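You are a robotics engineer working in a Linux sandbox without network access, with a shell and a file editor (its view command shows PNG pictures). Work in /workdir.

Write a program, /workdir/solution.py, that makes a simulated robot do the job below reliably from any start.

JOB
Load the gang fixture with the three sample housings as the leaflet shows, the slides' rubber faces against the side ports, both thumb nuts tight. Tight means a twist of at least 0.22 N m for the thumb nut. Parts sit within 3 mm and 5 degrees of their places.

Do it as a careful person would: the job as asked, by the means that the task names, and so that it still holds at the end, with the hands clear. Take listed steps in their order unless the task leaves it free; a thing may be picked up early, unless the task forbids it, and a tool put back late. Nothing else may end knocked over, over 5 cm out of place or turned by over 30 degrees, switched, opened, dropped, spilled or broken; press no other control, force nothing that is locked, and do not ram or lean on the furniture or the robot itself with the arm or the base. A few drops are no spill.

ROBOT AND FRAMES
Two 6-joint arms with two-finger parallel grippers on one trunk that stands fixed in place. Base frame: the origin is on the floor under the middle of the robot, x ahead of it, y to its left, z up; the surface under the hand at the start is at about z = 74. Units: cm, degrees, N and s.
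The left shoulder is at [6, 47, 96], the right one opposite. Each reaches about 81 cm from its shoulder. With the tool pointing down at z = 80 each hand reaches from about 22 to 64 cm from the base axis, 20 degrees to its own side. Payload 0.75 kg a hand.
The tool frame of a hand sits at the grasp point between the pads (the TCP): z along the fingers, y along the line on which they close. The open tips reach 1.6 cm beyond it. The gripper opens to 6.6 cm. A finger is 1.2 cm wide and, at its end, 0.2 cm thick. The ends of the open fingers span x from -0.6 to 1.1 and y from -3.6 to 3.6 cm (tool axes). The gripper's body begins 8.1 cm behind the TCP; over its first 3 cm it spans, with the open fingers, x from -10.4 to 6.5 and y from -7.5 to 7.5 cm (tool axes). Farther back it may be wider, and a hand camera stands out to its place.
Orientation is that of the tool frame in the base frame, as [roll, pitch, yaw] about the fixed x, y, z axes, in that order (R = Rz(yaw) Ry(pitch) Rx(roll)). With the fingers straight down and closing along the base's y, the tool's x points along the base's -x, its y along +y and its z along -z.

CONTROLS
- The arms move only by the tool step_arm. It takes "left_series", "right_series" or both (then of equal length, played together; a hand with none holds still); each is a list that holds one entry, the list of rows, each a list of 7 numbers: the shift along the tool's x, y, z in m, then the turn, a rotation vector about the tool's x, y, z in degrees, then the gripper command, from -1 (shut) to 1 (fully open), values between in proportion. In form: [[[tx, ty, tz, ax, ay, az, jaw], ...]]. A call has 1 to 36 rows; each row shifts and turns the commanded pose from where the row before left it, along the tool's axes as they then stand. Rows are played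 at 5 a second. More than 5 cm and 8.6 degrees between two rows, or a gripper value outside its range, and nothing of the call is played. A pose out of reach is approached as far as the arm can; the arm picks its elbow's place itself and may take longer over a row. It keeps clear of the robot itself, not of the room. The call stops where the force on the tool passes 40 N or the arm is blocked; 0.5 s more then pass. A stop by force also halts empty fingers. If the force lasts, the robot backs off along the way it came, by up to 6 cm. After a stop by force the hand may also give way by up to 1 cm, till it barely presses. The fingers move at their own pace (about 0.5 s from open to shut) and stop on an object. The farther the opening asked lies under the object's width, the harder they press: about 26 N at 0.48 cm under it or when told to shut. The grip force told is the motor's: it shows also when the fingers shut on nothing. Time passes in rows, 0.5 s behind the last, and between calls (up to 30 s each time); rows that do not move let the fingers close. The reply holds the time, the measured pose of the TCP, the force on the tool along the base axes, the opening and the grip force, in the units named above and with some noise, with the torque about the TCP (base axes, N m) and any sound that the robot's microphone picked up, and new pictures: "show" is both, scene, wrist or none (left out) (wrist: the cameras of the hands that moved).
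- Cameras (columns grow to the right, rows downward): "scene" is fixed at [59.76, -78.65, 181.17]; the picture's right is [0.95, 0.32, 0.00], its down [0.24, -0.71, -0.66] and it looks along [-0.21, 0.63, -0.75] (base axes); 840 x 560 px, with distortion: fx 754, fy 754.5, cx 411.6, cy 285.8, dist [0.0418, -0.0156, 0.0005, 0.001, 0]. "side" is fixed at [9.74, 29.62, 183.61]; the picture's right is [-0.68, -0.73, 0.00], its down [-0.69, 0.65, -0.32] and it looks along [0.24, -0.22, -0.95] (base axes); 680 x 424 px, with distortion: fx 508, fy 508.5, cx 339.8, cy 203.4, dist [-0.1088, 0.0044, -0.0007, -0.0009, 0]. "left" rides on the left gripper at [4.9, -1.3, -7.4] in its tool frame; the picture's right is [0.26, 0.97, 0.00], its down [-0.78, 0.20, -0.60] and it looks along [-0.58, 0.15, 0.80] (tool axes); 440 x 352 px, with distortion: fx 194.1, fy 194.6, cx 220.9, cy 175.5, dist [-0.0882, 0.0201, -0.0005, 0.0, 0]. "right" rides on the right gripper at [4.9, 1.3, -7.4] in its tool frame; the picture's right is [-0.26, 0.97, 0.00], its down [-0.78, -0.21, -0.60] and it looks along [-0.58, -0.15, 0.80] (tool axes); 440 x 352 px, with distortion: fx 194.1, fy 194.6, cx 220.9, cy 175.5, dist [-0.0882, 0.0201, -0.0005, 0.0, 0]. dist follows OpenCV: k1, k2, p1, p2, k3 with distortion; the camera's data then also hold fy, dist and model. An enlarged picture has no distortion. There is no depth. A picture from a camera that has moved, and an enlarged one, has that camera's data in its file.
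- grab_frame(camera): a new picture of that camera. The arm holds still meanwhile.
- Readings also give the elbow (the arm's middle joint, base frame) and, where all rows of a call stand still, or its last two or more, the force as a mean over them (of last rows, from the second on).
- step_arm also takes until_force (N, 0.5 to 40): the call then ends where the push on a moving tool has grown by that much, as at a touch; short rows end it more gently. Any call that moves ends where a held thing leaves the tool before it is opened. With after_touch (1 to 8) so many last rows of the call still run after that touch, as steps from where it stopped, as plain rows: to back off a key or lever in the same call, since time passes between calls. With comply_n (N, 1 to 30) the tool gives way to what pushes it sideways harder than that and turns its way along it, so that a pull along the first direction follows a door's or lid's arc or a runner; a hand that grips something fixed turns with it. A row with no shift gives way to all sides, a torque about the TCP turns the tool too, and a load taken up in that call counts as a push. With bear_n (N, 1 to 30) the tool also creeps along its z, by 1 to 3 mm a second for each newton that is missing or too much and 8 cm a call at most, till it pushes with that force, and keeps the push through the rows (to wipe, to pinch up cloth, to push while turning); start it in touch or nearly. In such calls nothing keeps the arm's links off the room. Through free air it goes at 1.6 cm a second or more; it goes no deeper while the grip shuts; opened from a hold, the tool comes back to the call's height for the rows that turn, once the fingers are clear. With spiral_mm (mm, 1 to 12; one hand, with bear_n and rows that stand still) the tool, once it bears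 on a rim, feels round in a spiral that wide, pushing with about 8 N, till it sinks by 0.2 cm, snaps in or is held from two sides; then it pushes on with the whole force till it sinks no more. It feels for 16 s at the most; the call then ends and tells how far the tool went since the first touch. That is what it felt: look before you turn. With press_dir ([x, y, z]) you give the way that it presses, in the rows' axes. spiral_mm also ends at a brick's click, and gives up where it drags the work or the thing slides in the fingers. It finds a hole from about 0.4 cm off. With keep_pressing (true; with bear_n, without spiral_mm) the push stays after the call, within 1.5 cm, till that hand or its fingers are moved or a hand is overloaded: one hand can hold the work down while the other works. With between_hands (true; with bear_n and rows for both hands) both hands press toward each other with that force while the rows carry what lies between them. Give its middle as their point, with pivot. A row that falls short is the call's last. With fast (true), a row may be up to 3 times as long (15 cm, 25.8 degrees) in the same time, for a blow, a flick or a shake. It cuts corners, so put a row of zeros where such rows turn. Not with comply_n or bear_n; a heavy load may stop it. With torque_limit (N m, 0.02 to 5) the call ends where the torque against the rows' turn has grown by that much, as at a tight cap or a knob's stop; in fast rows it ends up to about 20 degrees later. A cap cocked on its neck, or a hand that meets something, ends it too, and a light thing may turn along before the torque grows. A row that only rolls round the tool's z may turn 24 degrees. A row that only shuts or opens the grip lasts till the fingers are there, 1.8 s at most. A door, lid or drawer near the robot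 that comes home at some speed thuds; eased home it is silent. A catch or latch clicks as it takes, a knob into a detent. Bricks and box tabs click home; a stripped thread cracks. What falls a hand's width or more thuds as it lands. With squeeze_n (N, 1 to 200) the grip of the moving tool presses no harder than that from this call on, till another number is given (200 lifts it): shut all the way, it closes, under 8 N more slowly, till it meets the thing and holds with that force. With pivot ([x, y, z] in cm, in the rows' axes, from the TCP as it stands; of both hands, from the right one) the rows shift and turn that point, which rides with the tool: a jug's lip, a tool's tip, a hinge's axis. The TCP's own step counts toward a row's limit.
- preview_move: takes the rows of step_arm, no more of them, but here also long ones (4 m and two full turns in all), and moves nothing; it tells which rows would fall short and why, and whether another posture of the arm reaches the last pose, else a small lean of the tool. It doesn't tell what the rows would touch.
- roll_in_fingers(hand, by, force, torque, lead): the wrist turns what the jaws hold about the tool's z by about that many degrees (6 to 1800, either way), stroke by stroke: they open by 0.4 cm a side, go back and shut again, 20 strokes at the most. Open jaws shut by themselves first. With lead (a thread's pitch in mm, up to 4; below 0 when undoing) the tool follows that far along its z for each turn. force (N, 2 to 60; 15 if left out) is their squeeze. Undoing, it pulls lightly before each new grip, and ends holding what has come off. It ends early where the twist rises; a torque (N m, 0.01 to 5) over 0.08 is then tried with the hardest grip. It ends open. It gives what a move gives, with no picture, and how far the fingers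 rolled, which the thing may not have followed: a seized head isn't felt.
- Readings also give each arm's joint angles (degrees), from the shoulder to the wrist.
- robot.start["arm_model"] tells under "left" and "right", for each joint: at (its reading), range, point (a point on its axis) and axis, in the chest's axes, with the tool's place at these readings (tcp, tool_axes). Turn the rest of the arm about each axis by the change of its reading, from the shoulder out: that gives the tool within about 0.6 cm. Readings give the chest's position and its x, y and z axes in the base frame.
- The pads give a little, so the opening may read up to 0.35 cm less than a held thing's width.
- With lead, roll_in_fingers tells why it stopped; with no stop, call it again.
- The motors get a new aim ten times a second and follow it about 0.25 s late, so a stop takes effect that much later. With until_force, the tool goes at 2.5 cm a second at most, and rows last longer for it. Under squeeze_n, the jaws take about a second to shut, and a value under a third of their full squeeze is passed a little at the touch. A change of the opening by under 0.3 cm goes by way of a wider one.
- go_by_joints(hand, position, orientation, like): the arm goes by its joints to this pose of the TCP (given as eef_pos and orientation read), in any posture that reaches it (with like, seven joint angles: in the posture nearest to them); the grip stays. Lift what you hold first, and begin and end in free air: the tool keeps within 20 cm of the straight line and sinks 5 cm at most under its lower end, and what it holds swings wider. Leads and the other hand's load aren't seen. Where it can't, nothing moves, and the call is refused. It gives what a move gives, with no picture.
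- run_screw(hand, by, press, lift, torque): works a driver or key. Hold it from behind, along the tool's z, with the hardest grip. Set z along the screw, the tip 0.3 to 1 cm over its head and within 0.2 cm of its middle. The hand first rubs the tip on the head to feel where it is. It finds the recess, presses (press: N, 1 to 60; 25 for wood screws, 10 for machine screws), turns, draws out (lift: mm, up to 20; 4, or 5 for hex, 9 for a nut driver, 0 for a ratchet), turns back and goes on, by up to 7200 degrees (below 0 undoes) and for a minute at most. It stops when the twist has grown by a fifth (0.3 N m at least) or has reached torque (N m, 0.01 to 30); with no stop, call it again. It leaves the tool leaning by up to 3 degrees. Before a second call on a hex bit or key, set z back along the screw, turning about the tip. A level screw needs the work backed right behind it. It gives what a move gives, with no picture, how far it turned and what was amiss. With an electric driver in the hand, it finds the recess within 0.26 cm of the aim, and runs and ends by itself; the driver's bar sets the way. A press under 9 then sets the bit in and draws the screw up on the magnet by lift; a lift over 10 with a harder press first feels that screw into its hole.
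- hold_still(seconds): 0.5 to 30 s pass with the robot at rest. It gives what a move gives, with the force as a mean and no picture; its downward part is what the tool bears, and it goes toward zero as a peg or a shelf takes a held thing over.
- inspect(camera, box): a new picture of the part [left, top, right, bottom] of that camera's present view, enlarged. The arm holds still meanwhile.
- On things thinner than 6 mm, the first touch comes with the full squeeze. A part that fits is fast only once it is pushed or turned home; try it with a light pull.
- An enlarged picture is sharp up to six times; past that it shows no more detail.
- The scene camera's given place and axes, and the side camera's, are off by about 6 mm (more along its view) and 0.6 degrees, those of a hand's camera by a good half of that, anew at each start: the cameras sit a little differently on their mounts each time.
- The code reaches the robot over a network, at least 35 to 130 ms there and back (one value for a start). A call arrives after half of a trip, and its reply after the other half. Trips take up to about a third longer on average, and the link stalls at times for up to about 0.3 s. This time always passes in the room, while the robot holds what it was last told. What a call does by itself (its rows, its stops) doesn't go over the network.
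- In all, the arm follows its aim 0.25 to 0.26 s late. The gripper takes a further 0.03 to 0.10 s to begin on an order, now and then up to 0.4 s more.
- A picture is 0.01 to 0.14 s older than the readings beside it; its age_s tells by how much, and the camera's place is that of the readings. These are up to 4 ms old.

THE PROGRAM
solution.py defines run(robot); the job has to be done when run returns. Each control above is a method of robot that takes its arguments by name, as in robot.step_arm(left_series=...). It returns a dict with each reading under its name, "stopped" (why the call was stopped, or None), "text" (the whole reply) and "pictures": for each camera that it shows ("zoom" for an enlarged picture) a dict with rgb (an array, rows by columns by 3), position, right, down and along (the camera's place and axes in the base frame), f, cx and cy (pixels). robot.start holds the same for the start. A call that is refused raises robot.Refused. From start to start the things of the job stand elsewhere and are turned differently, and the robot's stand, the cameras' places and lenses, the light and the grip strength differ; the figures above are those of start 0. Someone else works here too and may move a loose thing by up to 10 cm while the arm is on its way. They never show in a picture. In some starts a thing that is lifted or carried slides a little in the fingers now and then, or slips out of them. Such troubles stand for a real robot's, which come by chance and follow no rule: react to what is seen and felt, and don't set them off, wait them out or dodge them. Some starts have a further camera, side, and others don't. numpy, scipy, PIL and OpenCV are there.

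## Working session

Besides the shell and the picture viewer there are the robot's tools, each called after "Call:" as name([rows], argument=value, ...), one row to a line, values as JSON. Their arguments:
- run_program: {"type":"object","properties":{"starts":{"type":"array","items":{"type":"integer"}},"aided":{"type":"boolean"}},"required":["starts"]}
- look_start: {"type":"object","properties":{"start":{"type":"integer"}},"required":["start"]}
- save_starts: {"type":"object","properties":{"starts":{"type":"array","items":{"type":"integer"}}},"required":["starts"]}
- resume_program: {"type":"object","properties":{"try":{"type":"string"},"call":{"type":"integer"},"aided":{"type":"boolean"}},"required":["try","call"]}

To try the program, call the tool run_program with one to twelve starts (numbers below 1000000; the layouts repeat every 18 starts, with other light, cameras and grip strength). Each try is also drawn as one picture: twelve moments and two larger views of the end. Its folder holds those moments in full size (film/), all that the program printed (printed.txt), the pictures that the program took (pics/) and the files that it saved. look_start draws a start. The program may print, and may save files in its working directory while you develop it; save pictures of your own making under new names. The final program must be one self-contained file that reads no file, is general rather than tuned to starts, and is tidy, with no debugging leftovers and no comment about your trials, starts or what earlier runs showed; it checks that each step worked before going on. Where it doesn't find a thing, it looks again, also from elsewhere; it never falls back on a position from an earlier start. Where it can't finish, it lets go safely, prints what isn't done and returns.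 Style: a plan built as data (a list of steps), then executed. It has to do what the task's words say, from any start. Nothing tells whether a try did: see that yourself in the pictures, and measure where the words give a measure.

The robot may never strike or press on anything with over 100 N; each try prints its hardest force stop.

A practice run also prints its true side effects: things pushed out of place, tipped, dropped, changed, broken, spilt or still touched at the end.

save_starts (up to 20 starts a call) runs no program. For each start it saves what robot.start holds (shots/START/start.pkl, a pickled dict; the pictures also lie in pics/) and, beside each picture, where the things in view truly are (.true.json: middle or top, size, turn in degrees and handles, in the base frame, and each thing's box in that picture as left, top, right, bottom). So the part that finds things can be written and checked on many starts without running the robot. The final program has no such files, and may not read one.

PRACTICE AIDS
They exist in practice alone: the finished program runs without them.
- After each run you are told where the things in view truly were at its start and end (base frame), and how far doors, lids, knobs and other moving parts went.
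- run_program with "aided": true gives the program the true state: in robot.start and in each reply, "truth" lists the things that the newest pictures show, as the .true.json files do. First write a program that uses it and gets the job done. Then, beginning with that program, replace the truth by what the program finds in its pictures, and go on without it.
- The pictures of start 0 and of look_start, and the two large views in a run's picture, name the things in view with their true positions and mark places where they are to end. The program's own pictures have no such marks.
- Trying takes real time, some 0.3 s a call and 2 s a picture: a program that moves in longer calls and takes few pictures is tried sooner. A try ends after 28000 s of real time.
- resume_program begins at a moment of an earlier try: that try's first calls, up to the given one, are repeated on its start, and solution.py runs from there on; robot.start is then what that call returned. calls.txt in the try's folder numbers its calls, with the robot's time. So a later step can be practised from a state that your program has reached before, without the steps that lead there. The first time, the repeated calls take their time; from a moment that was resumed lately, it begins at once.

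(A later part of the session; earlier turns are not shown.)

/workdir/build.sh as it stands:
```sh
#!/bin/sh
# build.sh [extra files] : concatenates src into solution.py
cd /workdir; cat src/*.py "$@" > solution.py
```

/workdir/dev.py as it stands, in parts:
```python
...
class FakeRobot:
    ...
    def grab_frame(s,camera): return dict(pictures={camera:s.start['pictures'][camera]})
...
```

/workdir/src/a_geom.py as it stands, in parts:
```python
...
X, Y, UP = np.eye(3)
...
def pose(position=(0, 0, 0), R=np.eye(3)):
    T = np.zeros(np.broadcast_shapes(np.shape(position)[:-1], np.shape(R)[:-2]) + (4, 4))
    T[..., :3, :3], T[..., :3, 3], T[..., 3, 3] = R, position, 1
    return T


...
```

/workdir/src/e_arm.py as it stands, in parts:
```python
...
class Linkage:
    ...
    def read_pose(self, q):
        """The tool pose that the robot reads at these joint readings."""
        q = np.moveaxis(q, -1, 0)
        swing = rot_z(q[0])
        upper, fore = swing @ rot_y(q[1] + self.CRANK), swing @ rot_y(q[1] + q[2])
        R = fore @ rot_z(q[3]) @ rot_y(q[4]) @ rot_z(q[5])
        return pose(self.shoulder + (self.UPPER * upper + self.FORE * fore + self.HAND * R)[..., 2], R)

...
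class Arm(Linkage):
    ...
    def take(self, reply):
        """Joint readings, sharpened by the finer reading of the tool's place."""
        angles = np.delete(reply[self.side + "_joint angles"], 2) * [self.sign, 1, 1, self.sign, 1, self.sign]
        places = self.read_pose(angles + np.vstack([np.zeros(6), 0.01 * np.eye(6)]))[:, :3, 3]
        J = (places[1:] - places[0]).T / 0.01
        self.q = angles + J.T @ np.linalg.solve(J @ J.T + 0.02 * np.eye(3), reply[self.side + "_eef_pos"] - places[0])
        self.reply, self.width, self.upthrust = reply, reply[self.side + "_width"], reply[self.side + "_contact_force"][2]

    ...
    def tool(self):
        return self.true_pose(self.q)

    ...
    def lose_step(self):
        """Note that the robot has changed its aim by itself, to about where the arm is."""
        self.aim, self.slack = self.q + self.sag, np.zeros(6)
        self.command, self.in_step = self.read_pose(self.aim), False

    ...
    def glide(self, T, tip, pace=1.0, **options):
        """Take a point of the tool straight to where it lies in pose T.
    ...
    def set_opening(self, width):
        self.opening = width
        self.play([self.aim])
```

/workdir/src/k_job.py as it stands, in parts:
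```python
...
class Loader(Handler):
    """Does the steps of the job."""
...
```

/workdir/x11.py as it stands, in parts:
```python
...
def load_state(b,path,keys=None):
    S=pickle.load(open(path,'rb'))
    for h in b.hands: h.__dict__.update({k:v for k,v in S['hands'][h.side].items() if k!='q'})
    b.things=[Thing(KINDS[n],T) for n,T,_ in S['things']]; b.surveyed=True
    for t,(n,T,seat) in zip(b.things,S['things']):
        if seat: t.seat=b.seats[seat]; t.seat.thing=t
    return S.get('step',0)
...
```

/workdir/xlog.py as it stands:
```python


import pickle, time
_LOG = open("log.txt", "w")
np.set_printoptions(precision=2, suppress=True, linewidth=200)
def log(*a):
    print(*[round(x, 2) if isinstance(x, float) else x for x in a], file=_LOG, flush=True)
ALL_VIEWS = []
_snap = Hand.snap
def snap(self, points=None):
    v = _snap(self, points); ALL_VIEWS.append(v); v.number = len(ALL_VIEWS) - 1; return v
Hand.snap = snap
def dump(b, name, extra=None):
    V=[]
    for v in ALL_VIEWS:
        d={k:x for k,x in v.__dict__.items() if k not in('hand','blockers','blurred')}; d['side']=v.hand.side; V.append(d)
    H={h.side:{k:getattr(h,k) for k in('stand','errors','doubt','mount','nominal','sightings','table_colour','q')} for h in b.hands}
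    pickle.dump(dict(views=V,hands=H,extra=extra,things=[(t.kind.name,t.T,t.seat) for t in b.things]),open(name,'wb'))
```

```bash
cd /workdir && cat src/f_hand.py src/g_plan.py src/h_bench.py
```

```text
class Hand(Arm):
    """An arm with its gripper and its camera, which calibrates itself on sightings of the fixture."""

    def __init__(self, robot, side):
        super().__init__(robot, side)
        self.lens = View(robot.grab_frame(camera=side)["pictures"][side])
        self.mount = self.nominal = inverse(self.read_pose(self.q)) @ self.lens.T
        self.sightings, self.table_colour, self.load = [], None, None
        self.rest = np.array([-15.0, 2, 90, 0, 88, -15])

    def fingers(self, width):
        return gripper(self.sign, round(width, 1)).fingers

    def would_see(self, tools, points):
        """Which points the camera shows, past the open fingers, at each of these tool poses."""
        self.lens.T, self.lens.blockers = self.mount, self.fingers(self.OPEN)
        local = apply_each(inverse(tools), points)
        return self.lens.sees(local.reshape(-1, 3), 12).reshape(local.shape[:-1])

    def snap(self, points=None):
        """A new picture, enlarged around the points if any are given."""
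        if points is None:
            view = View(self.robot.grab_frame(camera=self.side)["pictures"][self.side])
        else:
            self.lens.T, size = self.tool @ self.mount, self.lens.size
            pixels = np.clip(self.lens.project(points), 0, size)
            half = size / 2 * np.clip(1.1 * (np.ptp(pixels, axis=0) / size).max(), 1 / 6, 1)
            middle = np.clip((pixels.min(0) + pixels.max(0)) / 2, half, size - half)
            box = np.r_[middle - half, middle + half].round().astype(int).tolist()
            view = View(self.robot.inspect(camera=self.side, box=box)["pictures"]["zoom"])
        self.q = self.solve(view.T @ inverse(self.nominal))
        view.hand, view.q, view.width = self, self.q, self.width
        return view

    def learn_mount(self, views):
        """Find the camera's true place on the gripper from where the pictures show the open fingers."""
        for view in views:
            view.T, view.blockers = self.nominal, Bulk()
        fit = fit_shape(views, finger_shape(), pose(), [0.2, 0.15, 0.35, 0.15, 0.15, 0.15], self.nominal[:3, 3])
        self.mount = inverse(fit.T) @ self.nominal

    def wobble(self, q, centre):
        """Covariance, as a twist about the centre, of the play in the arm that no calibration explains."""
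        J = self.slopes(q, centre)
        return J * np.r_[0.03, 0.06, 0.06, 0.1, 0.1, 0.1, [0.0] * 6, [0.015] * 3, [0.04] * 3] ** 2 @ J.T

    def spread(self, q, centre):
        """Covariance of where the camera shows a thing that stands at the centre."""
        J = self.slopes(q, centre)
        return J @ self.doubt @ J.T + self.wobble(q, centre)

    def sight(self, view, fit):
        """Learn from a fit of the fixture in one picture."""
        noise = np.linalg.inv(fit.information + 1e-3 * np.eye(6)) + self.wobble(view.q, fit.centre)
        self.sightings.append((view.q, inverse(fit.T) @ view.T, fit.centre, np.linalg.inv(noise)))
        self.calibrate()

    def calibrate(self):
        slopes = [self.slopes(q, centre) for q, _, centre, _ in self.sightings]
        for rounds in range(5):
            information = np.diag(self.DOUBT ** -2)
            pull = -information @ self.errors
            for J, (q, camera, centre, weight) in zip(slopes, self.sightings):
                miss = twist_between(self.true_pose(q) @ self.mount, camera, centre)
                weight = weight / (1 + (rounds > 1) * (miss @ weight @ miss) / 20)
                information, pull = information + J.T @ weight @ J, pull + J.T @ weight @ miss
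            self.doubt = np.linalg.inv(information)
            self.errors = self.errors + self.doubt @ pull


# ---------------------------------------------------------------- planning

class Terrain:
    """Height maps of all that stands in the way, widened by about 0.1, 0.7 and 1.9 cm."""

    CELL, LOW, SIZE = 0.2, np.array([-60.0, -66.0]), np.array([520, 690])

    def __init__(self, bulk):
        heights = np.zeros(self.SIZE, np.float32)
        for planes, middle, radius in zip(bulk.planes, bulk.middles, bulk.radii):
            (i, j), (k, m) = self.cells(middle - radius - 0.3), self.cells(middle + radius + 0.3) + 1
            x, y = (self.LOW[axis] + self.CELL * np.arange(*span) for axis, span in enumerate(((i, k), (j, m))))
            top, bottom = np.full((k - i, m - j), np.inf), np.full((k - i, m - j), -np.inf)
            for a, b, c, d in np.unique(planes, axis=0):
                level = (0.1 * np.hypot(a, b) - a * x[:, None] - b * y - d) / (c + 1e-9)
                top, bottom = (np.minimum(top, level), bottom) if c + 1e-9 > 0 else (top, np.maximum(bottom, level))
            heights[i:k, j:m] = np.maximum(heights[i:k, j:m], np.where(top > bottom, top, 0))
        disc = (np.hypot(*np.mgrid[-3:4, -3:4]) < 3.3).astype(np.uint8)
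        self.maps = [heights, cv2.dilate(heights, disc), cv2.dilate(heights, disc, iterations=3)]

    def cells(self, points):
        return np.clip((points[..., :2] - self.LOW) / self.CELL + 0.5, 0, self.SIZE - 1).astype(int)

    def gaps(self, poses, points, *widenings):
        """For each widening, how high the points are above the terrain at each pose."""
        points = apply_each(poses, points)
        cells = self.cells(points) @ [self.SIZE[1], 1]
        return [(points[..., 2] - self.maps[k].ravel()[cells]).min(-1) for k in widenings]

    def crowding(self, tools, shape):
        """A cost for how near the gripper comes to things at these poses; infinite where it touches."""
        costs = np.full(len(tools), np.inf)
        free = self.gaps(tools, shape.corners, 0)[0] > -0.02
        tips, near_tips = self.gaps(tools[free], shape.tips, 0, 1)
        body, near_body = self.gaps(tools[free], shape.body, 1, 2)
        costs[free] = np.where((tips > -0.02) & (body > 0.45), 0.5 * (near_tips < -0.02) + np.clip(1.5 - near_body, 0, 1.5), np.inf)
        return costs


def grip_costs(hand, kind, grips, poses, rises, terrain):
    """How hard it is to have a thing in the hand at these poses, by pose, symmetry and grip."""
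    tools = np.array(poses)[:, None, None] @ kind.symmetries[:, None] @ np.array([grip.T for grip in grips])
    costs, widths = np.full(tools.shape[:3], np.inf), np.array([round(grip.width + PLAY, 1) for grip in grips])
    upright = tools[..., 2, 2] < -0.45
    costs[upright] = reach_costs(hand, tools[upright], np.array(rises)[np.nonzero(upright)[0], None])
    for width in set(widths):
        chosen = np.isfinite(costs) & (widths == width)
        costs[chosen] += terrain.crowding(tools[chosen], gripper(hand.sign, width))
    return costs + [grip.cost / 2 for grip in grips]


def reach_costs(hand, tools, rise):
    """How hard it is for the arm to come straight down to these tool poses."""
    q, spare = hand.joints(tools)
    spare = np.minimum(spare, hand.joints(shifted(tools, rise * UP))[1])
    tilt = np.degrees(np.arccos(np.clip(-tools[..., 2, 2], -1, 1)))
    costs = (tilt / 30) ** 2 + 2.5 * np.exp(-np.maximum(spare, 0) / 7) + (q[..., 3] / 70) ** 2 + (q[..., 5] / 150) ** 2
    return np.where(spare > 0, costs, np.inf)


def free_places(kind, rest, terrain, count):
    """Some poses in which a thing could be set down on the table for a while."""
    yaws = np.arange(0, 360 / len(kind.symmetries) if rest[2, 2] ** 2 > 0.9 else 360, 15)
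    spots = grid([[-22, -40], [12, 41]], 1.5)
    poses = pose(spots[:, None], rot_z(yaws)).reshape(-1, 4, 4) @ rest
    outline = thinned(apply(inverse(rest), apply(rest, kind.surface) * [1, 1, 0]), 1.5)
    order = np.random.default_rng(0).exponential(size=len(poses)) * (1 + (poses[:, 1, 3] / 15) ** 2)
    poses = poses[np.argsort(order)[:8 * count]]
    free = (terrain.gaps(poses, outline, 2)[0] > -0.05) & (apply_each(poses, outline)[..., 0].min(1) > -23.5)
    return poses[free][:count]


def find_route(hand, goal, terrain):
    """A way in joint space to the goal that arches over all that stands between."""
    shape, start = gripper(hand.sign, round(max(hand.width, hand.opening), 1)), hand.q
    points = np.vstack([shape.tips[::3], shape.body])
    if hand.load:
        points = np.vstack([points, apply(hand.load.held, hand.load.kind.surface)])
    share = np.linspace(0, 1, 13 + int(abs(goal - start).max() / 1.5))[:, None]
    line, arch = start + (goal - start) * share ** 2 * (3 - 2 * share), 4 * share * (1 - share)
    lifts = np.outer([2, 5, 9, 14, 20, 28, 38], [0, -1, 0, 0, 1, 0])
    detours = np.random.default_rng(0).normal([0, -25, 20, 0, 5, 0], [20, 15, 20, 15, 20, 30], (60, 6))
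    for bends in (lifts, detours):
        ways = np.clip(line + arch * bends[:, None], np.minimum(hand.LOW, line), np.maximum(hand.HIGH, line))
        tight, wide = terrain.gaps(hand.true_pose(ways), points, 0, 2)
        free = (tight >= np.minimum(0.5, tight[:, [0, -1]].min(1, keepdims=True) - 0.05)).all(1)
        costs = (np.clip(2.5 - wide, 0, 2.5) * arch[:, 0]).mean(1) * 150 + np.linalg.norm(bends, axis=1)
        if free.any():
            return ways[np.where(free, costs, np.inf).argmin()][1:]
    raise Trouble(f"no free way for the {hand.side} arm")


# ---------------------------------------------------------------- the bench as the robot knows it

WALLS = Bulk([box_corners((-60, 45), (61, 70), (0, 90)), box_corners((-60, -12.5), (53, 70), (0, 90))])
UNSURVEYED = Bulk([box_corners((-26, 45), (-66, 60), (0, 15)),
                   np.vstack([box_corners((9, 45), (-45, 45), (0,)), box_corners((24, 45), (-45, 45), (27,))])])
ROBOT_PLATE = Bulk([box_corners((-20, 17.8), (-65, 65), (77, 83.6))])


INVENTORY = {HOUSING: 3, SLIDE: 3, BAR: 1, LEAFLET: 1, SLEEVE: 3, NIPPLE: 3, NUT: 2, NIPPLE_HOLDER: 1}


class Thing:
    def __init__(self, kind, T):
        self.kind, self.T, self.held, self.grip, self.seat = kind, T, None, None, None

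    @property
    def middle(self):
        return apply(self.T, self.kind.shape.middle)

    @property
    def corners(self):
        return apply(self.T, self.kind.shape.corners)


class Bench:
    """Keeps track of the things, and moves the hands among them to look."""

    def __init__(self, robot):
        self.hands = [Hand(robot, side) for side in ("left", "right")]
        self.things, self.views, self.surveyed = [Thing(FIXTURE, pose())], [], False
        self.random = np.random.default_rng(1)

    def all(self, kind):
        return [thing for thing in self.things if thing.kind is kind]

    def bulk(self, without=()):
        return sum((thing.kind.shape.bulk.at(thing.T) for thing in self.things if thing not in without), Bulk())

    def room(self):
        return WALLS + ROBOT_PLATE.at(self.hands[0].base())

    def terrain(self, without=(), unknown=True):
        bulk = self.bulk(without) + self.room()
        return Terrain(bulk + UNSURVEYED if unknown and not self.surveyed else bulk)

    def expose(self, views, without=()):
        """Give the views their cameras' true places, and all that may hide something in them."""
        others = self.bulk(without)
        for view in views:
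            tool = view.hand.true_pose(view.q)
            view.T, view.blockers = tool @ view.hand.mount, view.hand.fingers(view.width).at(tool) + others
        return views

    def travel(self, hand, goal):
        """Take a hand through free air to these joint readings, after the other hand has made room."""
        for other in self.hands:
            if other is not hand and abs(other.q - other.rest).max() > 8:
                self.travel_alone(other, other.rest)
        self.travel_alone(hand, goal)

    def travel_alone(self, hand, goal):
        if not hand.in_step:
            hand.synchronise()
        hand.follow(find_route(hand, goal, self.terrain([hand.load])), 3.6)

    def viewpoints(self, hand, lowest):
        """Some random joint readings, with their tool poses, at which the hand looks down from free air."""
        q = self.random.uniform([-75, 2, 30, -55, 22, -130], [75, 55, 120, 55, 112, 130], (20000, 6))
        tools = hand.true_pose(q)
        cameras = tools @ hand.mount
        keep = (abs(tools[:, 2, 3] - lowest - 5) < 5) & (tools[:, 2, 2] < -0.6) & (cameras[:, 2, 2] < -0.55)
        keep &= (abs(tools[:, 1, 3]) < 45) & (tools[:, 0, 3] > -32)
        keep[keep] = self.terrain().gaps(tools[keep], gripper(hand.sign, hand.OPEN).body, 2)[0] > 3
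        return q[keep], tools[keep]

    def calibrate(self, hand):
        """Look at the fixture from several sides till the arm's true kinematics are known."""
        if hand is not self.hands[0]:
            hand.stand = self.hands[0].base()
        views, failures, centre = [], 0, 3 * UP
        for _ in range(24):
            q, tools = self.viewpoints(hand, 28 if len(hand.sightings) < 2 else 20)
            shown = hand.would_see(tools, FIXTURE.probes(pose())[0] * (1.0 if hand.sightings else 1.6)).mean(1)
            J = hand.slopes(q, centre) / np.repeat([0.06, 0.15], 3)[:, None]
            gains = np.linalg.slogdet(np.eye(6) + J @ hand.doubt @ np.swapaxes(J, 1, 2))[1] * bool(hand.sightings)
            gains += 8 * shown - 0.1 * np.linalg.norm(tools[:, :3, 3] - centre, axis=1) - abs(q - hand.q).max(1) / 120
            self.travel(hand, q[gains.argmax()])
            views.append(hand.snap())
            if len(views) == 1:
                hand.learn_mount(views)
            hand.table_colour = table_colour(self.expose(views, self.things))
            if hand.sightings:
                fit = fit_shape(views[-1:], FIXTURE.shape, pose(), hand.spread(hand.q, centre), centre, tries=150)
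            else:
                fit = self.first_sighting(views[-1], centre)
            log(hand.side, "calibration view", hand.q, fit.share, fit.count)
            if fit.share > 0.55 and fit.count > 150:
                hand.sight(views[-1], fit)
                failures = 0
            elif (failures := failures + 1) % 3 == 0:
                hand.sightings = []
                hand.calibrate()
            if len(hand.sightings) == 7:
                hand.learn_mount(views)
                hand.calibrate()
                self.views += views
                return
        raise Trouble(f"the {hand.side} camera does not find the fixture")

    def first_sighting(self, view, centre):
        """Search a whole picture for the fixture: roughly by its dark nests, then by its edges."""
        places = grid([[-20, -25], [20, 25]], 1.0)
        place = places[Evidence(NEST_BLOCK, pose(), [view]).rate(pose(places)).argmax()]
        ray, spread = unit(place + centre - view.eye), np.diag([1, 1, 1, 2, 2, 3.0]) ** 2
        spread[:3, :3] += 4 * np.outer(ray, ray)
        fits = [fit_shape([view], FIXTURE.shape, pose(start), spread, start + centre, tries=200)
                for start in place + grid([[-6, -7.5], [7, 8]], 3.0)]
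        return max(fits, key=lambda fit: fit.share * (fit.count > 150))

    def scan(self, hand, area, count, earlier=()):
        """Take pictures of an area of the table, each of what the ones before have shown least."""
        points = grid(area, max(1.5, np.ptp(area, axis=0).max() / 18))
        points = (points + UP)[self.terrain(unknown=False).gaps(pose(points), UP[None], 0)[0] > -0.5]
        views, tried = list(earlier), np.zeros(len(points))
        for _ in range(count):
            seen = sum(view.sees(points) * nearness(view.eye, points) for view in self.expose(views))
            q, tools = (part[:600] for part in self.viewpoints(hand, 19))
            shown = hand.would_see(tools, points) * nearness((tools @ hand.mount)[:, None, :3, 3], points)
            best = (shown @ np.exp(-seen - tried) * (1 - abs(q - hand.q).max(1) / 600)).argmax()
            self.travel(hand, q[best])
            views.append(hand.snap())
            tried += shown[best] / 2
        return views[len(earlier):]

    def survey(self):
        """Look over the table, again and from elsewhere if need be, till all things on it are known."""
        for _ in range(3):
            for hand in self.hands:
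                half = np.array([[-24.0, -10], [24, 50]]) * [1, -hand.sign]
                self.views += self.scan(hand, np.sort(half, axis=0), 5, self.views)
            for kind, count in INVENTORY.items():
                area = [[10, -20], [32, 20]] if kind is LEAFLET else WORK_AREA
                while len(self.all(kind)) < count:
                    T = recognise(kind, area, self.expose(self.views), self.bulk())
                    if T is None:
                        break
                    self.things.append(Thing(kind, T))
            missing = [kind for kind, count in INVENTORY.items() if len(self.all(kind)) < count]
            if not missing:
                break
        if any(kind.grips for kind in missing):
            raise Trouble("not all found: " + ", ".join(kind.name for kind in missing))
        for slide in self.all(SLIDE):
            self.find_rubber(slide, self.views)
        slides = np.array([slide.T for slide in self.all(SLIDE)])
        self.things.append(Thing(SLIDE_HOLDER, pose(slides[:, :3, 3].mean(0) * [1, 1, 0], slides[0, :3, :3])))
        self.surveyed = True

    def find_rubber(self, slide, views):
        self.expose(views, [slide])
        slide.T = max((slide.T, slide.T @ pose(R=rot_z(180))), key=lambda T: rubber_shown(T, views))
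```

```bash
cd /workdir && cat src/i_moves.py src/j_skills.py src/k_job.py
```

```text
# ---------------------------------------------------------------- seats, and the way of a thing to its seat

class Seat:
    """A place for a thing, on the fixture or on the thing in another seat.

    entry is where the thing lies, relative to that place, when it begins to enter;
    marks are the points of the thing that have to be in line then.
    """

    def __init__(self, name, kind, offset, entry, under=None, marks=((0, 0, 0),)):
        self.name, self.kind, self.offset, self.entry, self.under = name, kind, pose(offset), np.array(entry), under
        self.marks, self.entered, self.thing = np.array(marks, float), min(0.77, entry[2] - 0.05), None

    @property
    def T(self):
        if self.under is None:
            return self.offset
        return (self.under.thing or self.under).T @ self.offset


def fixture_seats():
    seats = []
    for name, y in zip(("left", "middle", "right"), NESTS):
        nest = Seat(f"{name} housing", HOUSING, (-1.5, y, FLOOR), 1.75 * UP, marks=(-4 * X, 6 * X))
        port = Seat(f"{name} sleeve", SLEEVE, PORT - 0.84 * UP, 0.84 * UP, nest)
        seats += [nest, Seat(f"{name} slide", SLIDE, (6.65, y, FLOOR), (0.1, 0, 8.86)), port,
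                  Seat(f"{name} nipple", NIPPLE, 0.64 * UP, 1.21 * UP, port)]
    seats.append(Seat("bar", BAR, (PORT_X, 0, PLATE + 11.03), 2.25 * UP, marks=np.outer(STUDS, Y)))
    seats += [Seat(f"{name} nut", NUT, (PORT_X, y, STUD_TOP - 0.2), 0.2 * UP) for name, y in zip(("left", "right"), STUDS)]
    return {seat.name: seat for seat in seats}


class Stop:
    """Where a thing may be let go of, a seat or a place on the table, and what its further way would cost."""

    def __init__(self, T, seat=None, onward=0.0):
        self.T, self.seat, self.onward = T, seat, onward
        self.rise = 0.7 + (seat.entry[2] if seat else 2.5 * (T[2, 3] > 0.3))


def stop_costs(hand, kind, grips, stops, terrain):
    """The cost of each grip at each stop, with the thing turned in the best of its equal ways."""
    costs = grip_costs(hand, kind, grips, [stop.T for stop in stops], [stop.rise for stop in stops], terrain).min(1)
    return np.where(np.outer([bool(stop.seat) for stop in stops], [grip.loose for grip in grips]), np.inf, costs)


def table_stops(kind, rests, terrain):
    return [Stop(T) for rest in rests for T in free_places(kind, rest, terrain, 900 // max(len(kind.symmetries), 2))]


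def rate_stops(hands, kind, goals, relays, terrain):
    """Work out what it costs to get from each relay stop, by further ones if need be, to one of the goals."""
    stops = goals + relays
    costs = np.hstack([stop_costs(hand, kind, kind.grips, stops, terrain) for hand in hands])
    tolls = np.array([6 + 2 * (kind is SLIDE and not stop.seat) for stop in relays])
    onward = np.r_[np.zeros(len(goals)), tolls * np.inf]
    for _ in range(3):
        onward[len(goals):] = tolls + (costs + (costs + onward[:, None]).min(0)).min(1)[len(goals):]
    for stop, cost in zip(stops, onward):
        stop.onward = cost
    return [stop for stop in stops if np.isfinite(stop.onward)]


class Carry:
    """The easiest way for a hand to bring a thing, with one of these grips, to one of these stops."""

    def __init__(self, hand, thing, grips, stops, terrain):
        self.hand, self.thing, self.cost, kind = hand, thing, np.inf, thing.kind
        first = np.zeros((1, len(grips)))
        if thing.held is None:
            first = grip_costs(hand, kind, grips, [thing.T], [Stop(thing.T, thing.seat).rise], terrain)[0]
        usable = np.nonzero(np.isfinite(first.min(0)))[0]
        if len(usable) and stops:
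            costs = stop_costs(hand, kind, [grips[g] for g in usable], stops, terrain)
            costs += first.min(0)[usable] + [[stop.onward] for stop in stops]
            stop, g = np.unravel_index(costs.argmin(), costs.shape)
            self.cost, self.stop, self.grip = costs.min(), stops[stop], grips[usable[g]]
            self.pick = thing.T @ kind.symmetries[first[:, usable[g]].argmin()] @ self.grip.T
            last = grip_costs(hand, kind, [self.grip], [self.stop.T], [self.stop.rise], terrain)
            self.target = self.stop.T @ kind.symmetries[last.argmin()]


def easiest(carries):
    return min(carries, key=lambda carry: carry.cost)


# ---------------------------------------------------------------- picking up and putting down

# How far off a thing may lie, as a twist: first as a rule, then after a mishap.
ON_TABLE = [(0.3, 0.3, 0.12, 0.25, 0.25, 2), (0.8, 0.8, 0.2, 0.5, 0.5, 6)]
IN_FINGERS = [(0.15, 0.08, 0.15, 0.3, 0.4, 0.8), (0.8, 0.12, 0.8, 0.8, 8, 2)]
ON_FIXTURE = [(0.15, 0.15, 0.1, 0.2, 0.2, 0.6), (0.4, 0.4, 0.2, 0.4, 0.4, 1.5)]
JUST_PUT = [(0.2, 0.2, 0.15, 0.7, 0.7, 1.5), (0.6, 0.6, 0.6, 12, 12, 4)]


def above(hand, T, height):
    """A tool pose above T, drawn in toward the shoulder where the arm doesn't reach that."""
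    inward = unit((apply(hand.base(), hand.shoulder) - T[:3, 3]) * (X + Y))
    poses = shifted(T, height * UP + np.outer(np.arange(0, 6, 0.3), inward))
    return poses[np.minimum(hand.joints(poses)[1], 0.5).argmax()]


def displacement(kind, A, B):
    """How far, in cm and degrees, a thing in pose B lies from pose A."""
    turns = [norm(turn_of(R.T @ B[:3, :3])) for R in (A @ kind.symmetries)[:, :3, :3]]
    angle = angle_between(A[:3, 2], B[:3, 2]) if len(turns) > 2 else min(turns)
    return norm(apply(A, kind.shape.middle) - apply(B, kind.shape.middle)), angle


class Handler(Bench):
    """Picks things up and puts them down, by sight."""

    def close_up(self, hand, points):
        """A new picture, enlarged on these points."""
        view = hand.snap((points[:, None] + box_corners(*[(-0.5, 0.5)] * 3)).reshape(-1, 3))
        view.focus = (points.min(0) + points.max(0)) / 2
        if hand.load:
            hand.load.T = hand.tool @ hand.load.held
        return view

    def locate(self, thing, view, spreads):
        """The pose in which a picture shows a thing, near to where it is thought to be; else None."""
        centre, axes, best = view.focus, np.eye(6), None
        if thing.held is not None:
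            centre, axes = apply(view.hand.tool, thing.grip.pad), np.kron(np.eye(2), view.hand.tool[:3, :3])
        for deviations in spreads:
            spread = axes * np.square(deviations) @ axes.T
            fit = fit_shape(self.expose([view], [thing]), thing.kind.shape, thing.T, spread, centre, tries=100)
            surprise = fit.temper(thing.T, spread, view.pixel_size(centre))
            log("      look", view.number, thing.kind.name, spreads.index(deviations), twist_between(thing.T, fit.T, centre), fit.share, fit.count, float(surprise))
            view.fitted = thing.kind.name, thing.T, fit.T
            if fit.share > (best.share - 0.03 if best else 0.45) and fit.count > 25:
                best = fit
            if fit.share > 0.52 and surprise < 10:
                break
        if best and len(thing.kind.symmetries) > 2:
            return best.T @ pose(R=rot_z(-heading((inverse(thing.T) @ best.T)[:, 0])))
        return best and best.T

    def hover(self, hand, T, height):
        self.travel(hand, hand.joints(above(hand, T, height))[0])

    def rise(self, hand, T, clear):
        """Go straight up from T till clear, and some way on."""
        hand.glide(shifted(T, clear * UP), np.zeros(3), 1.2)
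        hand.glide(above(hand, T, clear + 2.5), np.zeros(3), 2.0)

    def line_up(self, hand, T, marks, tolerance):
        """Bring these points of the tool to where they lie in pose T. Sticky joints follow best on the way down."""
        tip = marks.mean(0)
        for _ in range(5):
            hand.glide(above(hand, T, 1.0), tip, 1.2)
            hand.sink(T, tip)
            misses = hand.miss(T, marks)
            log("      line up", misses.ravel())
            if np.linalg.norm(misses[:, :2], axis=1).max() < tolerance:
                break

    def pick(self, carry):
        """Grip a thing and lift it."""
        hand, thing, grip = carry.hand, carry.thing, carry.grip
        thing.T, hand.opening = carry.pick @ inverse(grip.T), grip.width + PLAY
        self.hover(hand, carry.pick, max(4.5, thing.corners[:, 2].max() + 3 - carry.pick[2, 3]))
        seen = self.locate(thing, self.close_up(hand, thing.corners), ON_TABLE)
        if seen is None:
            raise Lost(thing, hand, "is not where it was")
        thing.T, tool = seen, seen @ grip.T
        self.line_up(hand, tool, grip.pad[None], 0.22)
        hand.set_opening(0.0)
        log("      width", hand.width, grip.width, hand.miss(tool, grip.pad))
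        if abs(hand.width - grip.width + 0.1) > 0.4:
            hand.set_opening(grip.width + PLAY)
            self.rise(hand, tool, 2.0)
            raise Lost(thing, hand, "was missed")
        clear = Stop(thing.T, thing.seat).rise
        if thing.seat:
            thing.seat.thing = thing.seat = None
        hand.load, thing.grip = thing, grip
        thing.held = shifted(inverse(grip.T), hand.miss(tool, grip.pad) @ hand.tool[:3, :3] * [1, 0, 1])
        self.rise(hand, tool, clear)

    def check_hold(self, hand):
        """See how the thing lies in the fingers."""
        thing = hand.load
        if hand.width < thing.grip.width - 0.6:
            raise Lost(thing, hand, "has left the fingers")
        thing.T = hand.tool @ thing.held
        seen = self.locate(thing, self.close_up(hand, thing.corners), IN_FINGERS)
        if seen is None:
            raise Trouble(f"the {thing.kind.name} is not seen in the fingers")
        thing.T, thing.held = seen, inverse(hand.tool) @ seen

    def look_at_seat(self, hand, seat):
        """A picture of a seat, and how the hand's reckoning displaces things there."""
        base = seat.under.thing if seat.under else self.things[0]
        size = 3.0 if seat.under or seat.kind is NUT else 9.0
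        view = self.close_up(hand, (apply(seat.T, seat.marks)[:, None] + box_corners(*[(-size, size)] * 2, (0, size))).reshape(-1, 3))
        seen = self.locate(base, view, ON_FIXTURE)
        if seen is None:
            raise Trouble(f"the seat of the {seat.name} is not seen")
        return view, seen @ inverse(base.T)

    def insert(self, hand, seat, target):
        """Lower the thing in the hand, a little at a time, into its seat at this pose; says whether it went in."""
        thing = hand.load
        tool, marks = target @ inverse(thing.held), apply(thing.held, seat.marks)
        tip = marks.mean(0)
        self.line_up(hand, shifted(tool, seat.entry + 0.35 * UP), marks, 0.1 + 0.05 * (len(marks) > 1))
        height, step, unloaded = -hand.miss(tool, tip)[2], 0.9, hand.upthrust
        while height > 0.1 and step < 1.8:
            aside, last = seat.entry * (X + Y) * (height > 6.5), height
            hand.glide(shifted(tool, aside + (max(height, 0.5) - step) * UP), tip, 0.6, free=height > 5.5)
            height = -hand.miss(tool, tip)[2]
            log("      insert", step, hand.miss(tool, tip), hand.reply[hand.side + "_contact_force"])
            step = 0.9 if height < last - 0.2 else step + 0.4
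            if hand.upthrust > unloaded + 4.5 and (step > 1 or height < seat.entered):
                break
        if height > seat.entered:
            hand.relax()
            self.rise(hand, tool, seat.entry[2] + 0.7)
        return height <= seat.entered

    def let_go(self, hand):
        thing = hand.load
        hand.relax()
        hand.set_opening(thing.grip.width + PLAY)
        thing.T, thing.held, hand.load = hand.tool @ thing.held, None, None
        self.rise(hand, hand.tool, max(2.0, thing.corners[:, 2].max() + 0.5 - hand.tool[2, 3]))

    def set_down(self, hand, target):
        """Put the thing in the hand on the table, and see where it has come to rest."""
        thing = hand.load
        tool, foot = target @ inverse(thing.held), thing.held[:3, 3]
        self.line_up(hand, shifted(tool, 0.5 * UP), foot[None], 0.5)
        for depth in (0.15, 0.45, 0.8):
            hand.glide(shifted(tool, -depth * UP), foot, 0.4, free=False)
            log("      set down", hand.miss(tool, foot))
            if hand.miss(tool, foot)[2] > -0.15:
                break
        self.let_go(hand)
        thing.T = target
        seen = self.locate(thing, self.close_up(hand, thing.corners), ON_TABLE)
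        if seen is None:
            raise Lost(thing, hand, "is not where it was put")
        thing.T = seen

    def check_seated(self, hand, thing, seat, target):
        """See whether a thing that was let go of sits in its seat."""
        thing.T, thing.seat = target, seat
        view, error = self.look_at_seat(hand, seat)
        thing.T = error @ target
        seen = self.locate(thing, view, JUST_PUT)
        if seen is None:
            raise Lost(thing, hand, "is not where it was put")
        thing.T = inverse(error) @ seen
        off, angle = displacement(thing.kind, target, thing.T)
        log("      put off", off, angle)
        if off < 0.33 and angle < 5:
            thing.T, seat.thing = seat.T, thing

    def put(self, carry):
        """Put the thing in the hand down at its stop."""
        hand, thing, seat = carry.hand, carry.thing, carry.stop.seat
        for attempt in range(7):
            self.hover(hand, carry.target @ inverse(thing.held), carry.stop.rise + 2.8)
            self.check_hold(hand)
            if seat is None:
                return self.set_down(hand, carry.target)
            aside = (attempt > 1) * (-1) ** attempt * ([0.3 * Y, 0.1 * X, 0.5 * Y] if seat.kind is SLIDE else [0.12 * X, 0.12 * Y, 0 * X])[attempt // 2 - 1]
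            if self.insert(hand, seat, shifted(self.look_at_seat(hand, seat)[1] @ carry.target, aside)):
                if seat.kind is not NUT:
                    self.let_go(hand)
                    self.check_seated(hand, thing, seat, carry.target)
                return
        raise Trouble(f"the {seat.name} does not go in")


# ---------------------------------------------------------------- the job

ORDER = [HOUSING, SLIDE, SLEEVE, NIPPLE, BAR, NUT]


class Loader(Handler):
    """Does the steps of the job."""

    def __init__(self, robot):
        super().__init__(robot)
        self.robot, self.seats = robot, fixture_seats()

    def plan_carry(self, things, goal):
        """The first carry on the easiest way of one of these things to the goal."""
        kind, terrains, stops = goal.kind, {thing: self.terrain([thing]) for thing in things}, [Stop(goal.T, goal)]
        carry = easiest(Carry(hand, thing, kind.grips, stops, terrains[thing]) for thing in things for hand in self.hands)
        if carry.cost > 9:
            terrain = terrains[things[0]] if len(things) == 1 else self.terrain()
            spare = [Stop(seat.T, seat) for seat in self.seats.values()
                     if seat.kind is kind is not NUT and seat is not goal and not seat.thing]
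            rests = kind.rests[:1 + any(thing.T[2, 2] < 0.9 for thing in things)]
            stops = rate_stops(self.hands, kind, stops, spare + table_stops(kind, rests, terrain), terrain)
            carry = easiest(Carry(hand, thing, kind.grips, stops, terrains[thing]) for thing in things for hand in self.hands)
        if not np.isfinite(carry.cost):
            raise Trouble(f"no way to bring a {kind.name} to its seat")
        return carry

    def move(self, carry):
        log("   carry", carry.hand.side, carry.thing.kind.name, carry.thing.T[:3, 3], "to", carry.stop.seat and carry.stop.seat.name, carry.target[:3, 3],
            "tilt", round(angle_between(carry.pick[:3, 2], -UP)), "w", carry.grip.width, "cost", float(carry.cost), "t", carry.hand.reply["t"])
        self.pick(carry)
        self.put(carry)

    def fetch(self, kind):
        """Set out, within easy reach, those things of a kind that the loaded fixture would be in the way of."""
        before = ORDER[:ORDER.index(kind)]
        loaded = sum((seat.kind.shape.bulk.at(seat.T) for seat in self.seats.values() if seat.kind in before), self.room())
        for thing in self.all(kind):
            later = Terrain(self.bulk([thing] + [other for other in self.things if other.kind in before]) + loaded)
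            if min(stop_costs(hand, kind, kind.grips, [Stop(thing.T)], later).min() for hand in self.hands) > (2.2 if kind is BAR else 5):
                now, goals = self.terrain([thing]), [Stop(seat.T, seat) for seat in self.seats.values() if seat.kind is kind]
                stops = rate_stops(self.hands, kind, goals, table_stops(kind, kind.rests[:1 + (thing.T[2, 2] < 0.9)], now), later)
                carry = easiest(Carry(hand, thing, kind.grips, stops[len(goals):], now) for hand in self.hands)
                if np.isfinite(carry.cost):
                    self.move(carry)

    def load(self, name):
        """Bring a thing to the seat of that name."""
        seat = self.seats[name]
        things = [thing for thing in self.all(seat.kind) if not (thing.seat and thing.seat.thing)]
        for _ in range(6):
            if seat.thing:
                return
            carry = self.plan_carry(things, seat)
            things = [carry.thing]
            self.move(carry)
            if seat.kind is NUT and carry.stop.seat:
                self.tighten(carry)
        raise Trouble(f"the {name} is not in its seat")

    def tighten(self, carry):
        hand, thing, seat = carry.hand, carry.thing, carry.stop.seat
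        for _ in range(5):
            hand.take(self.robot.roll_in_fingers(hand=hand.side, by=1800, torque=0.3, lead=1.25))
            log("      roll", hand.tool[:3, 3], hand.reply["text"])
            hand.lose_step()
            if hand.reply["stopped"]:
                break
        hand.opening = thing.grip.width + PLAY
        thing.T, thing.held, hand.load, thing.seat, seat.thing = hand.tool @ thing.held, None, None, seat, thing
        self.rise(hand, hand.tool, 2.0)

    def park(self):
        for hand in self.hands:
            self.travel_alone(hand, hand.rest)


PLAN = [
    ("fetch", BAR), ("fetch", SLEEVE), ("fetch", NIPPLE),
    *[("load", f"{place} housing") for place in ("right", "middle", "left")],
    *[("load", f"{place} slide") for place in ("middle", "left", "right")],
    *[("load", f"{place} sleeve") for place in ("left", "middle", "right")],
    *[("load", f"{place} nipple") for place in ("left", "middle", "right")],
    ("load", "bar"), ("load", "right nut"), ("load", "left nut"),
    ("park",),
]
```

Call:
resume_program(try="026_start0", call=505, aided=true)

```text
start 0: the program ran to its end; ended at 780 s after 9 calls; force stops 0; side effects: fx bar is still touched; picture: runs/027_start0/film.png
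truly, at the start (base frame, cm): sample housing middle [49.6, 31.9, 79.2], turned 170.0 degrees; blanking slide middle [35.0, -14.3, 79.9], turned -89.0 degrees; sealing sleeve middle [27.8, -2.7, 74.9], turned -15.0 degrees; test nipple middle [34.6, -29.0, 75.8], turned -110.0 degrees; sample housing middle [48.3, 44.1, 79.2], turned -173.0 degrees; blanking slide middle [39.8, -14.2, 79.9], turned -89.0 degrees; sealing sleeve middle [28.8, -10.3, 74.9], turned -6.0 degrees; test nipple middle [64.6, -12.3, 75.8], turned 161.0 degrees; sample housing middle [45.9, 54.2, 79.2], turned 1.0 degrees; blanking slide middle [44.6, -14.2, 79.9], turned -89.0 degrees; sealing sleeve middle [52.1, -15.1, 74.9], turned 171.0 degrees; test nipple middle [35.5, -21.6, 75.8], turned 15.0 degrees; clamp bar middle [33.5, 10.1, 74.6], turned -92.0 degrees; thumb nut middle [33.9, 34.8, 74.9], turned -1.0 degrees; thumb nut middle [33.9, 45.8, 74.9], turned 168.0 degrees; slide holder middle [39.9, -14.2, 75.5], turned -89.0 degrees
truly, at the end (base frame, cm): sample housing middle [45.6, 19.9, 81.4], turned -180.0 degrees; blanking slide middle [53.6, 11.0, 81.5], turned -90.0 degrees; sealing sleeve middle [46.1, 19.9, 84.3], turned -15.0 degrees; test nipple middle [46.1, 2.1, 85.8], turned -172.0 degrees; sample housing middle [45.6, 2.1, 81.4], turned 180.0 degrees; blanking slide middle [53.6, 20.0, 81.5], turned -90.0 degrees; sealing sleeve middle [46.0, 11.0, 84.3], turned -94.0 degrees; test nipple middle [46.0, 11.0, 85.8], turned -170.0 degrees; sample housing middle [45.5, 11.0, 81.4], turned 180.0 degrees; blanking slide middle [53.6, 2.0, 81.5], turned -90.0 degrees; sealing sleeve middle [46.1, 2.1, 84.3], turned -177.0 degrees; test nipple middle [46.1,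 19.9, 85.8], turned -15.0 degrees; clamp bar middle [46.0, 10.9, 87.2], turned 90.0 degrees; thumb nut middle [46.0, -4.5, 89.4], turned 151.0 degrees; thumb nut middle [33.9, 45.8, 74.9], turned 168.0 degrees; slide holder middle [39.9, -14.2, 75.5], turned -89.0 degrees
truly, parts that move: brown mailer left wall top turns from 90 (shut) to 0 (open) degrees: 0 at the start, 0 to 0 on the way, 0 at the end
```

```bash
cd /workdir && cat runs/027_start0/log.txt; tail -12 runs/027_start0/calls.txt | cut -c1-250; cat runs/027_start0/printed.txt | tail
```

```text
start t 674.4 tcp [ -1.06 -15.64  16.28] q [46.76 54.06 33.31 -0.08 90.74 17.8 ] F [14.2, 13.5, 0.8] M [-0.12, 0.14, -0.03] w 3.26 26.0 | None | [([46.0, -4.5, 89.4], -31.0, 0)] 
roll t 680.5 tcp [ -1.23 -15.83  16.05] q [46.77 51.95 37.8  -0.11 87.93 77.7 ] F [5.2, 4.5, -0.6] M [0.03, -0.09, 0.01] w 5.11 0.1 | None | [([46.0, -4.5, 89.4], -90.0, 0)]  fingers rolled: 60.0 strokes: 1
roll t 746.8 tcp [  0.02 -16.08  15.5 ] q [ 45.73  52.97  36.96   0.01  86.49 175.  ] F [11.7, 10.0, 4.6] M [0.05, 0.16, 0.04] w 6.52 0.0 | None | [([46.0, -4.5, 89.4], 151.0, 0)]  fingers rolled: 81.0 strokes: 4
roll t 780.0 tcp [ -1.3  -15.21  15.23] q [ 46.91  53.22  36.95   1.    87.21 173.  ] F [8.9, 8.5, 4.4] M [-0.05, 0.08, 0.82] w 4.45 14.4 | the arm has no room for the strokes | [([46.0, -4.5, 89.4], 151.0, 0)]  fingers rolled: 2.0 strokes: 3 stopped: the arm has no room for the strokes
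503 671.6 s step_arm
504 673.0 s step_arm
505 674.4 s step_arm
506 674.4 s grab_frame
507 674.5 s grab_frame
508 674.6 s grab_frame
509 680.5 s roll_in_fingers
510 680.5 s grab_frame
511 746.8 s roll_in_fingers
512 746.8 s grab_frame
513 780.0 s roll_in_fingers
514 780.1 s grab_frame
```

View /workdir/runs/027_start0/film.png

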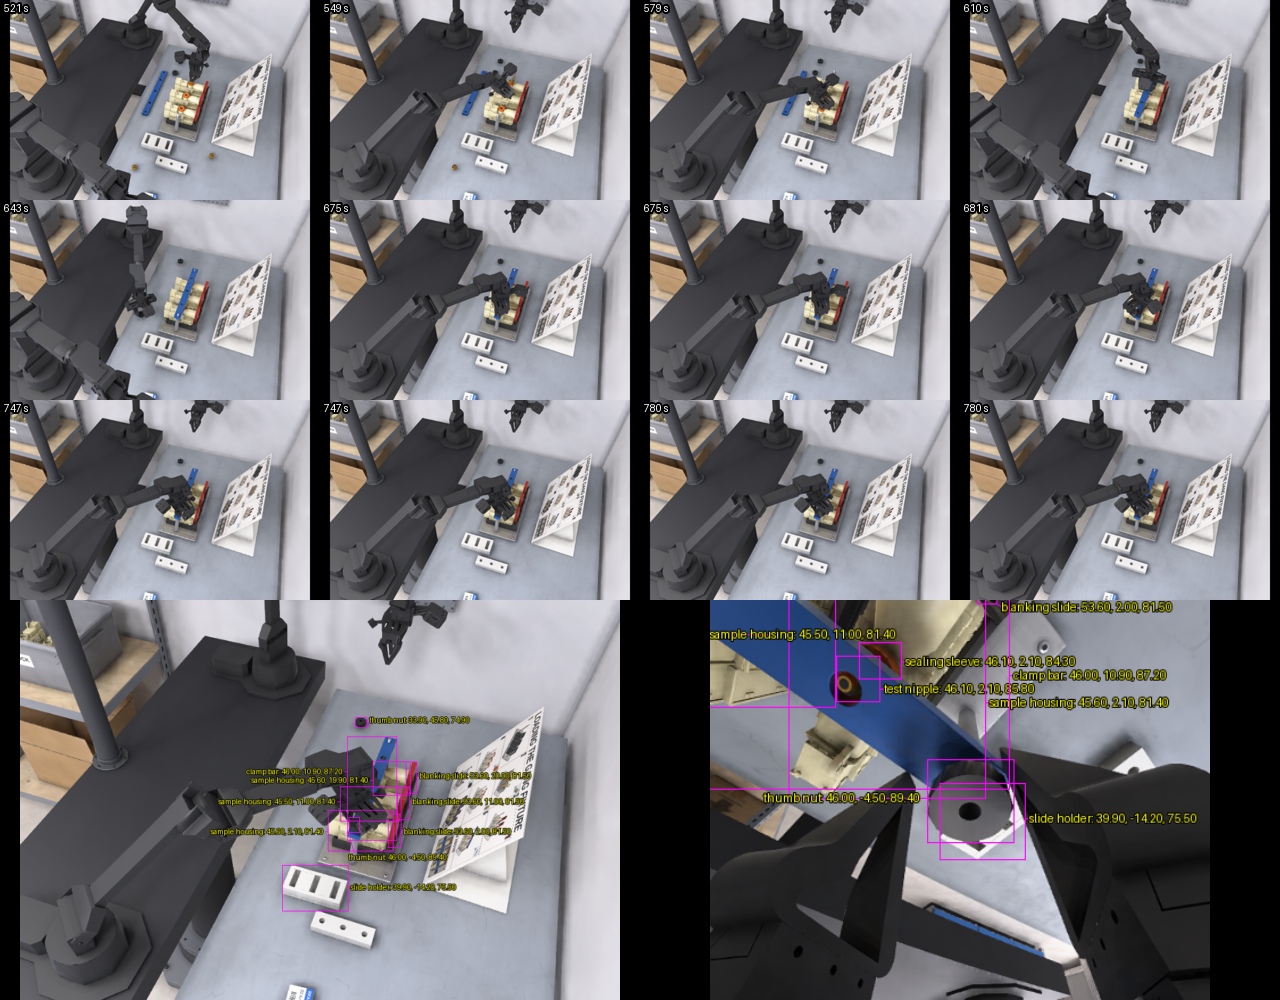

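```bash
cd /workdir && cat > x13.py <<'E'
def brief(b,h,tag,truth=True):
    r=h.reply; tr=(b.robot.grab_frame(camera='scene').get('truth') or []) if truth else []
    n=[x for x in tr if x['name']=='thumb nut' and x['centre'][2]>80]+[x for x in tr if x['name']=='clamp bar']
    log(tag,'t',r['t'],'tcp',h.tool[:3,3],'q5',h.q[5],h.aim[5],'F',r[h.side+'_contact_force'],'M',r[h.side+'_ft_torque'],'w',h.width,'|',r['stopped'],'|',[(x['centre'][2],x['yaw'],x['tilt']) for x in n],r['text'].split('0, 1.0]]')[-1].replace('\n',' ')[:100])
def roll(h,angle,pace,**o):
    n=int(abs(angle-h.aim[5])/pace)+1
    rows=[[0,0,0,0,0,float((angle-h.aim[5])/n),float(np.clip(h.opening/3.3-1,-1,1))]]*n
    h.take(h.robot.step_arm(**{h.side+'_series':[rows]},**o))
    h.aim=np.r_[h.aim[:5],angle]; h.command=h.read_pose(h.aim)
    if h.reply['stopped']: h.lose_step()
    return h.reply['stopped']
def run(robot):
    b=Loader(robot); load_state(b,'/workdir/runs/026_start0/step18.pkl'); h=b.hands[1]; h.take(robot.start); h.lose_step(); h.opening=0
    brief(b,h,'start'); tip=np.array([0,0,1.0]); T0=h.tool
    for k in range(12):
        st=roll(h,165,12,torque_limit=0.15); brief(b,h,'fwd')
        h.set_opening(4.3); brief(b,h,'open',False)
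        roll(h,-165,23); brief(b,h,'back',False)
        T=pose(T0[:3,3]-min(0.3*(k+1),0.6)*UP,h.tool[:3,:3]); h.glide(T,tip,0.5); brief(b,h,'glide',False)
        h.set_opening(0); brief(b,h,'shut',False)
        if st: break
    for k in range(30):
        st=roll(h,h.aim[5]+8,2); brief(b,h,'slow',k%4==0)
        if abs(h.reply['right_ft_torque'][2])>0.6: break
    h.set_opening(4.3); brief(b,h,'end')
E
./build.sh xlog.py x11.py x13.py
```

```text
(no output)
```

Call:
resume_program(try="026_start0", call=505, aided=true)

```text
start 0: the program ran to its end; ended at 721 s after 39 calls; force stops 0; side effects: none; picture: runs/028_start0/film.png
truly, at the start (base frame, cm): sample housing middle [49.6, 31.9, 79.2], turned 170.0 degrees; blanking slide middle [35.0, -14.3, 79.9], turned -89.0 degrees; sealing sleeve middle [27.8, -2.7, 74.9], turned -15.0 degrees; test nipple middle [34.6, -29.0, 75.8], turned -110.0 degrees; sample housing middle [48.3, 44.1, 79.2], turned -173.0 degrees; blanking slide middle [39.8, -14.2, 79.9], turned -89.0 degrees; sealing sleeve middle [28.8, -10.3, 74.9], turned -6.0 degrees; test nipple middle [64.6, -12.3, 75.8], turned 161.0 degrees; sample housing middle [45.9, 54.2, 79.2], turned 1.0 degrees; blanking slide middle [44.6, -14.2, 79.9], turned -89.0 degrees; sealing sleeve middle [52.1, -15.1, 74.9], turned 171.0 degrees; test nipple middle [35.5, -21.6, 75.8], turned 15.0 degrees; clamp bar middle [33.5, 10.1, 74.6], turned -92.0 degrees; thumb nut middle [33.9, 34.8, 74.9], turned -1.0 degrees; thumb nut middle [33.9, 45.8, 74.9], turned 168.0 degrees; slide holder middle [39.9, -14.2, 75.5], turned -89.0 degrees
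truly, at the end (base frame, cm): sample housing middle [45.6, 19.9, 81.4], turned -180.0 degrees; blanking slide middle [53.6, 11.0, 81.5], turned -90.0 degrees; sealing sleeve middle [46.1, 19.9, 84.3], turned -15.0 degrees; test nipple middle [46.1, 2.2, 85.8], turned -172.0 degrees; sample housing middle [45.6, 2.1, 81.4], turned -180.0 degrees; blanking slide middle [53.6, 20.0, 81.5], turned -90.0 degrees; sealing sleeve middle [46.0, 11.0, 84.3], turned -94.0 degrees; test nipple middle [46.0, 11.0, 85.8], turned -169.0 degrees; sample housing middle [45.5, 11.0, 81.4], turned 180.0 degrees; blanking slide middle [53.6, 2.0, 81.5], turned -90.0 degrees; test nipple middle [46.1, 19.9, 85.8], turned -15.0 degrees; clamp bar middle [46.0, 11.1, 87.2], turned 90.0 degrees; thumb nut middle [46.0, -4.5, 89.3], turned 3.0 degrees; thumb nut middle [33.9, 45.8, 74.9], turned 168.0 degrees; slide holder middle [39.9, -14.2, 75.5], turned -89.0 degrees; nipple holder middle [49.0, -22.0, 75.0], turned -90.0 degrees
```

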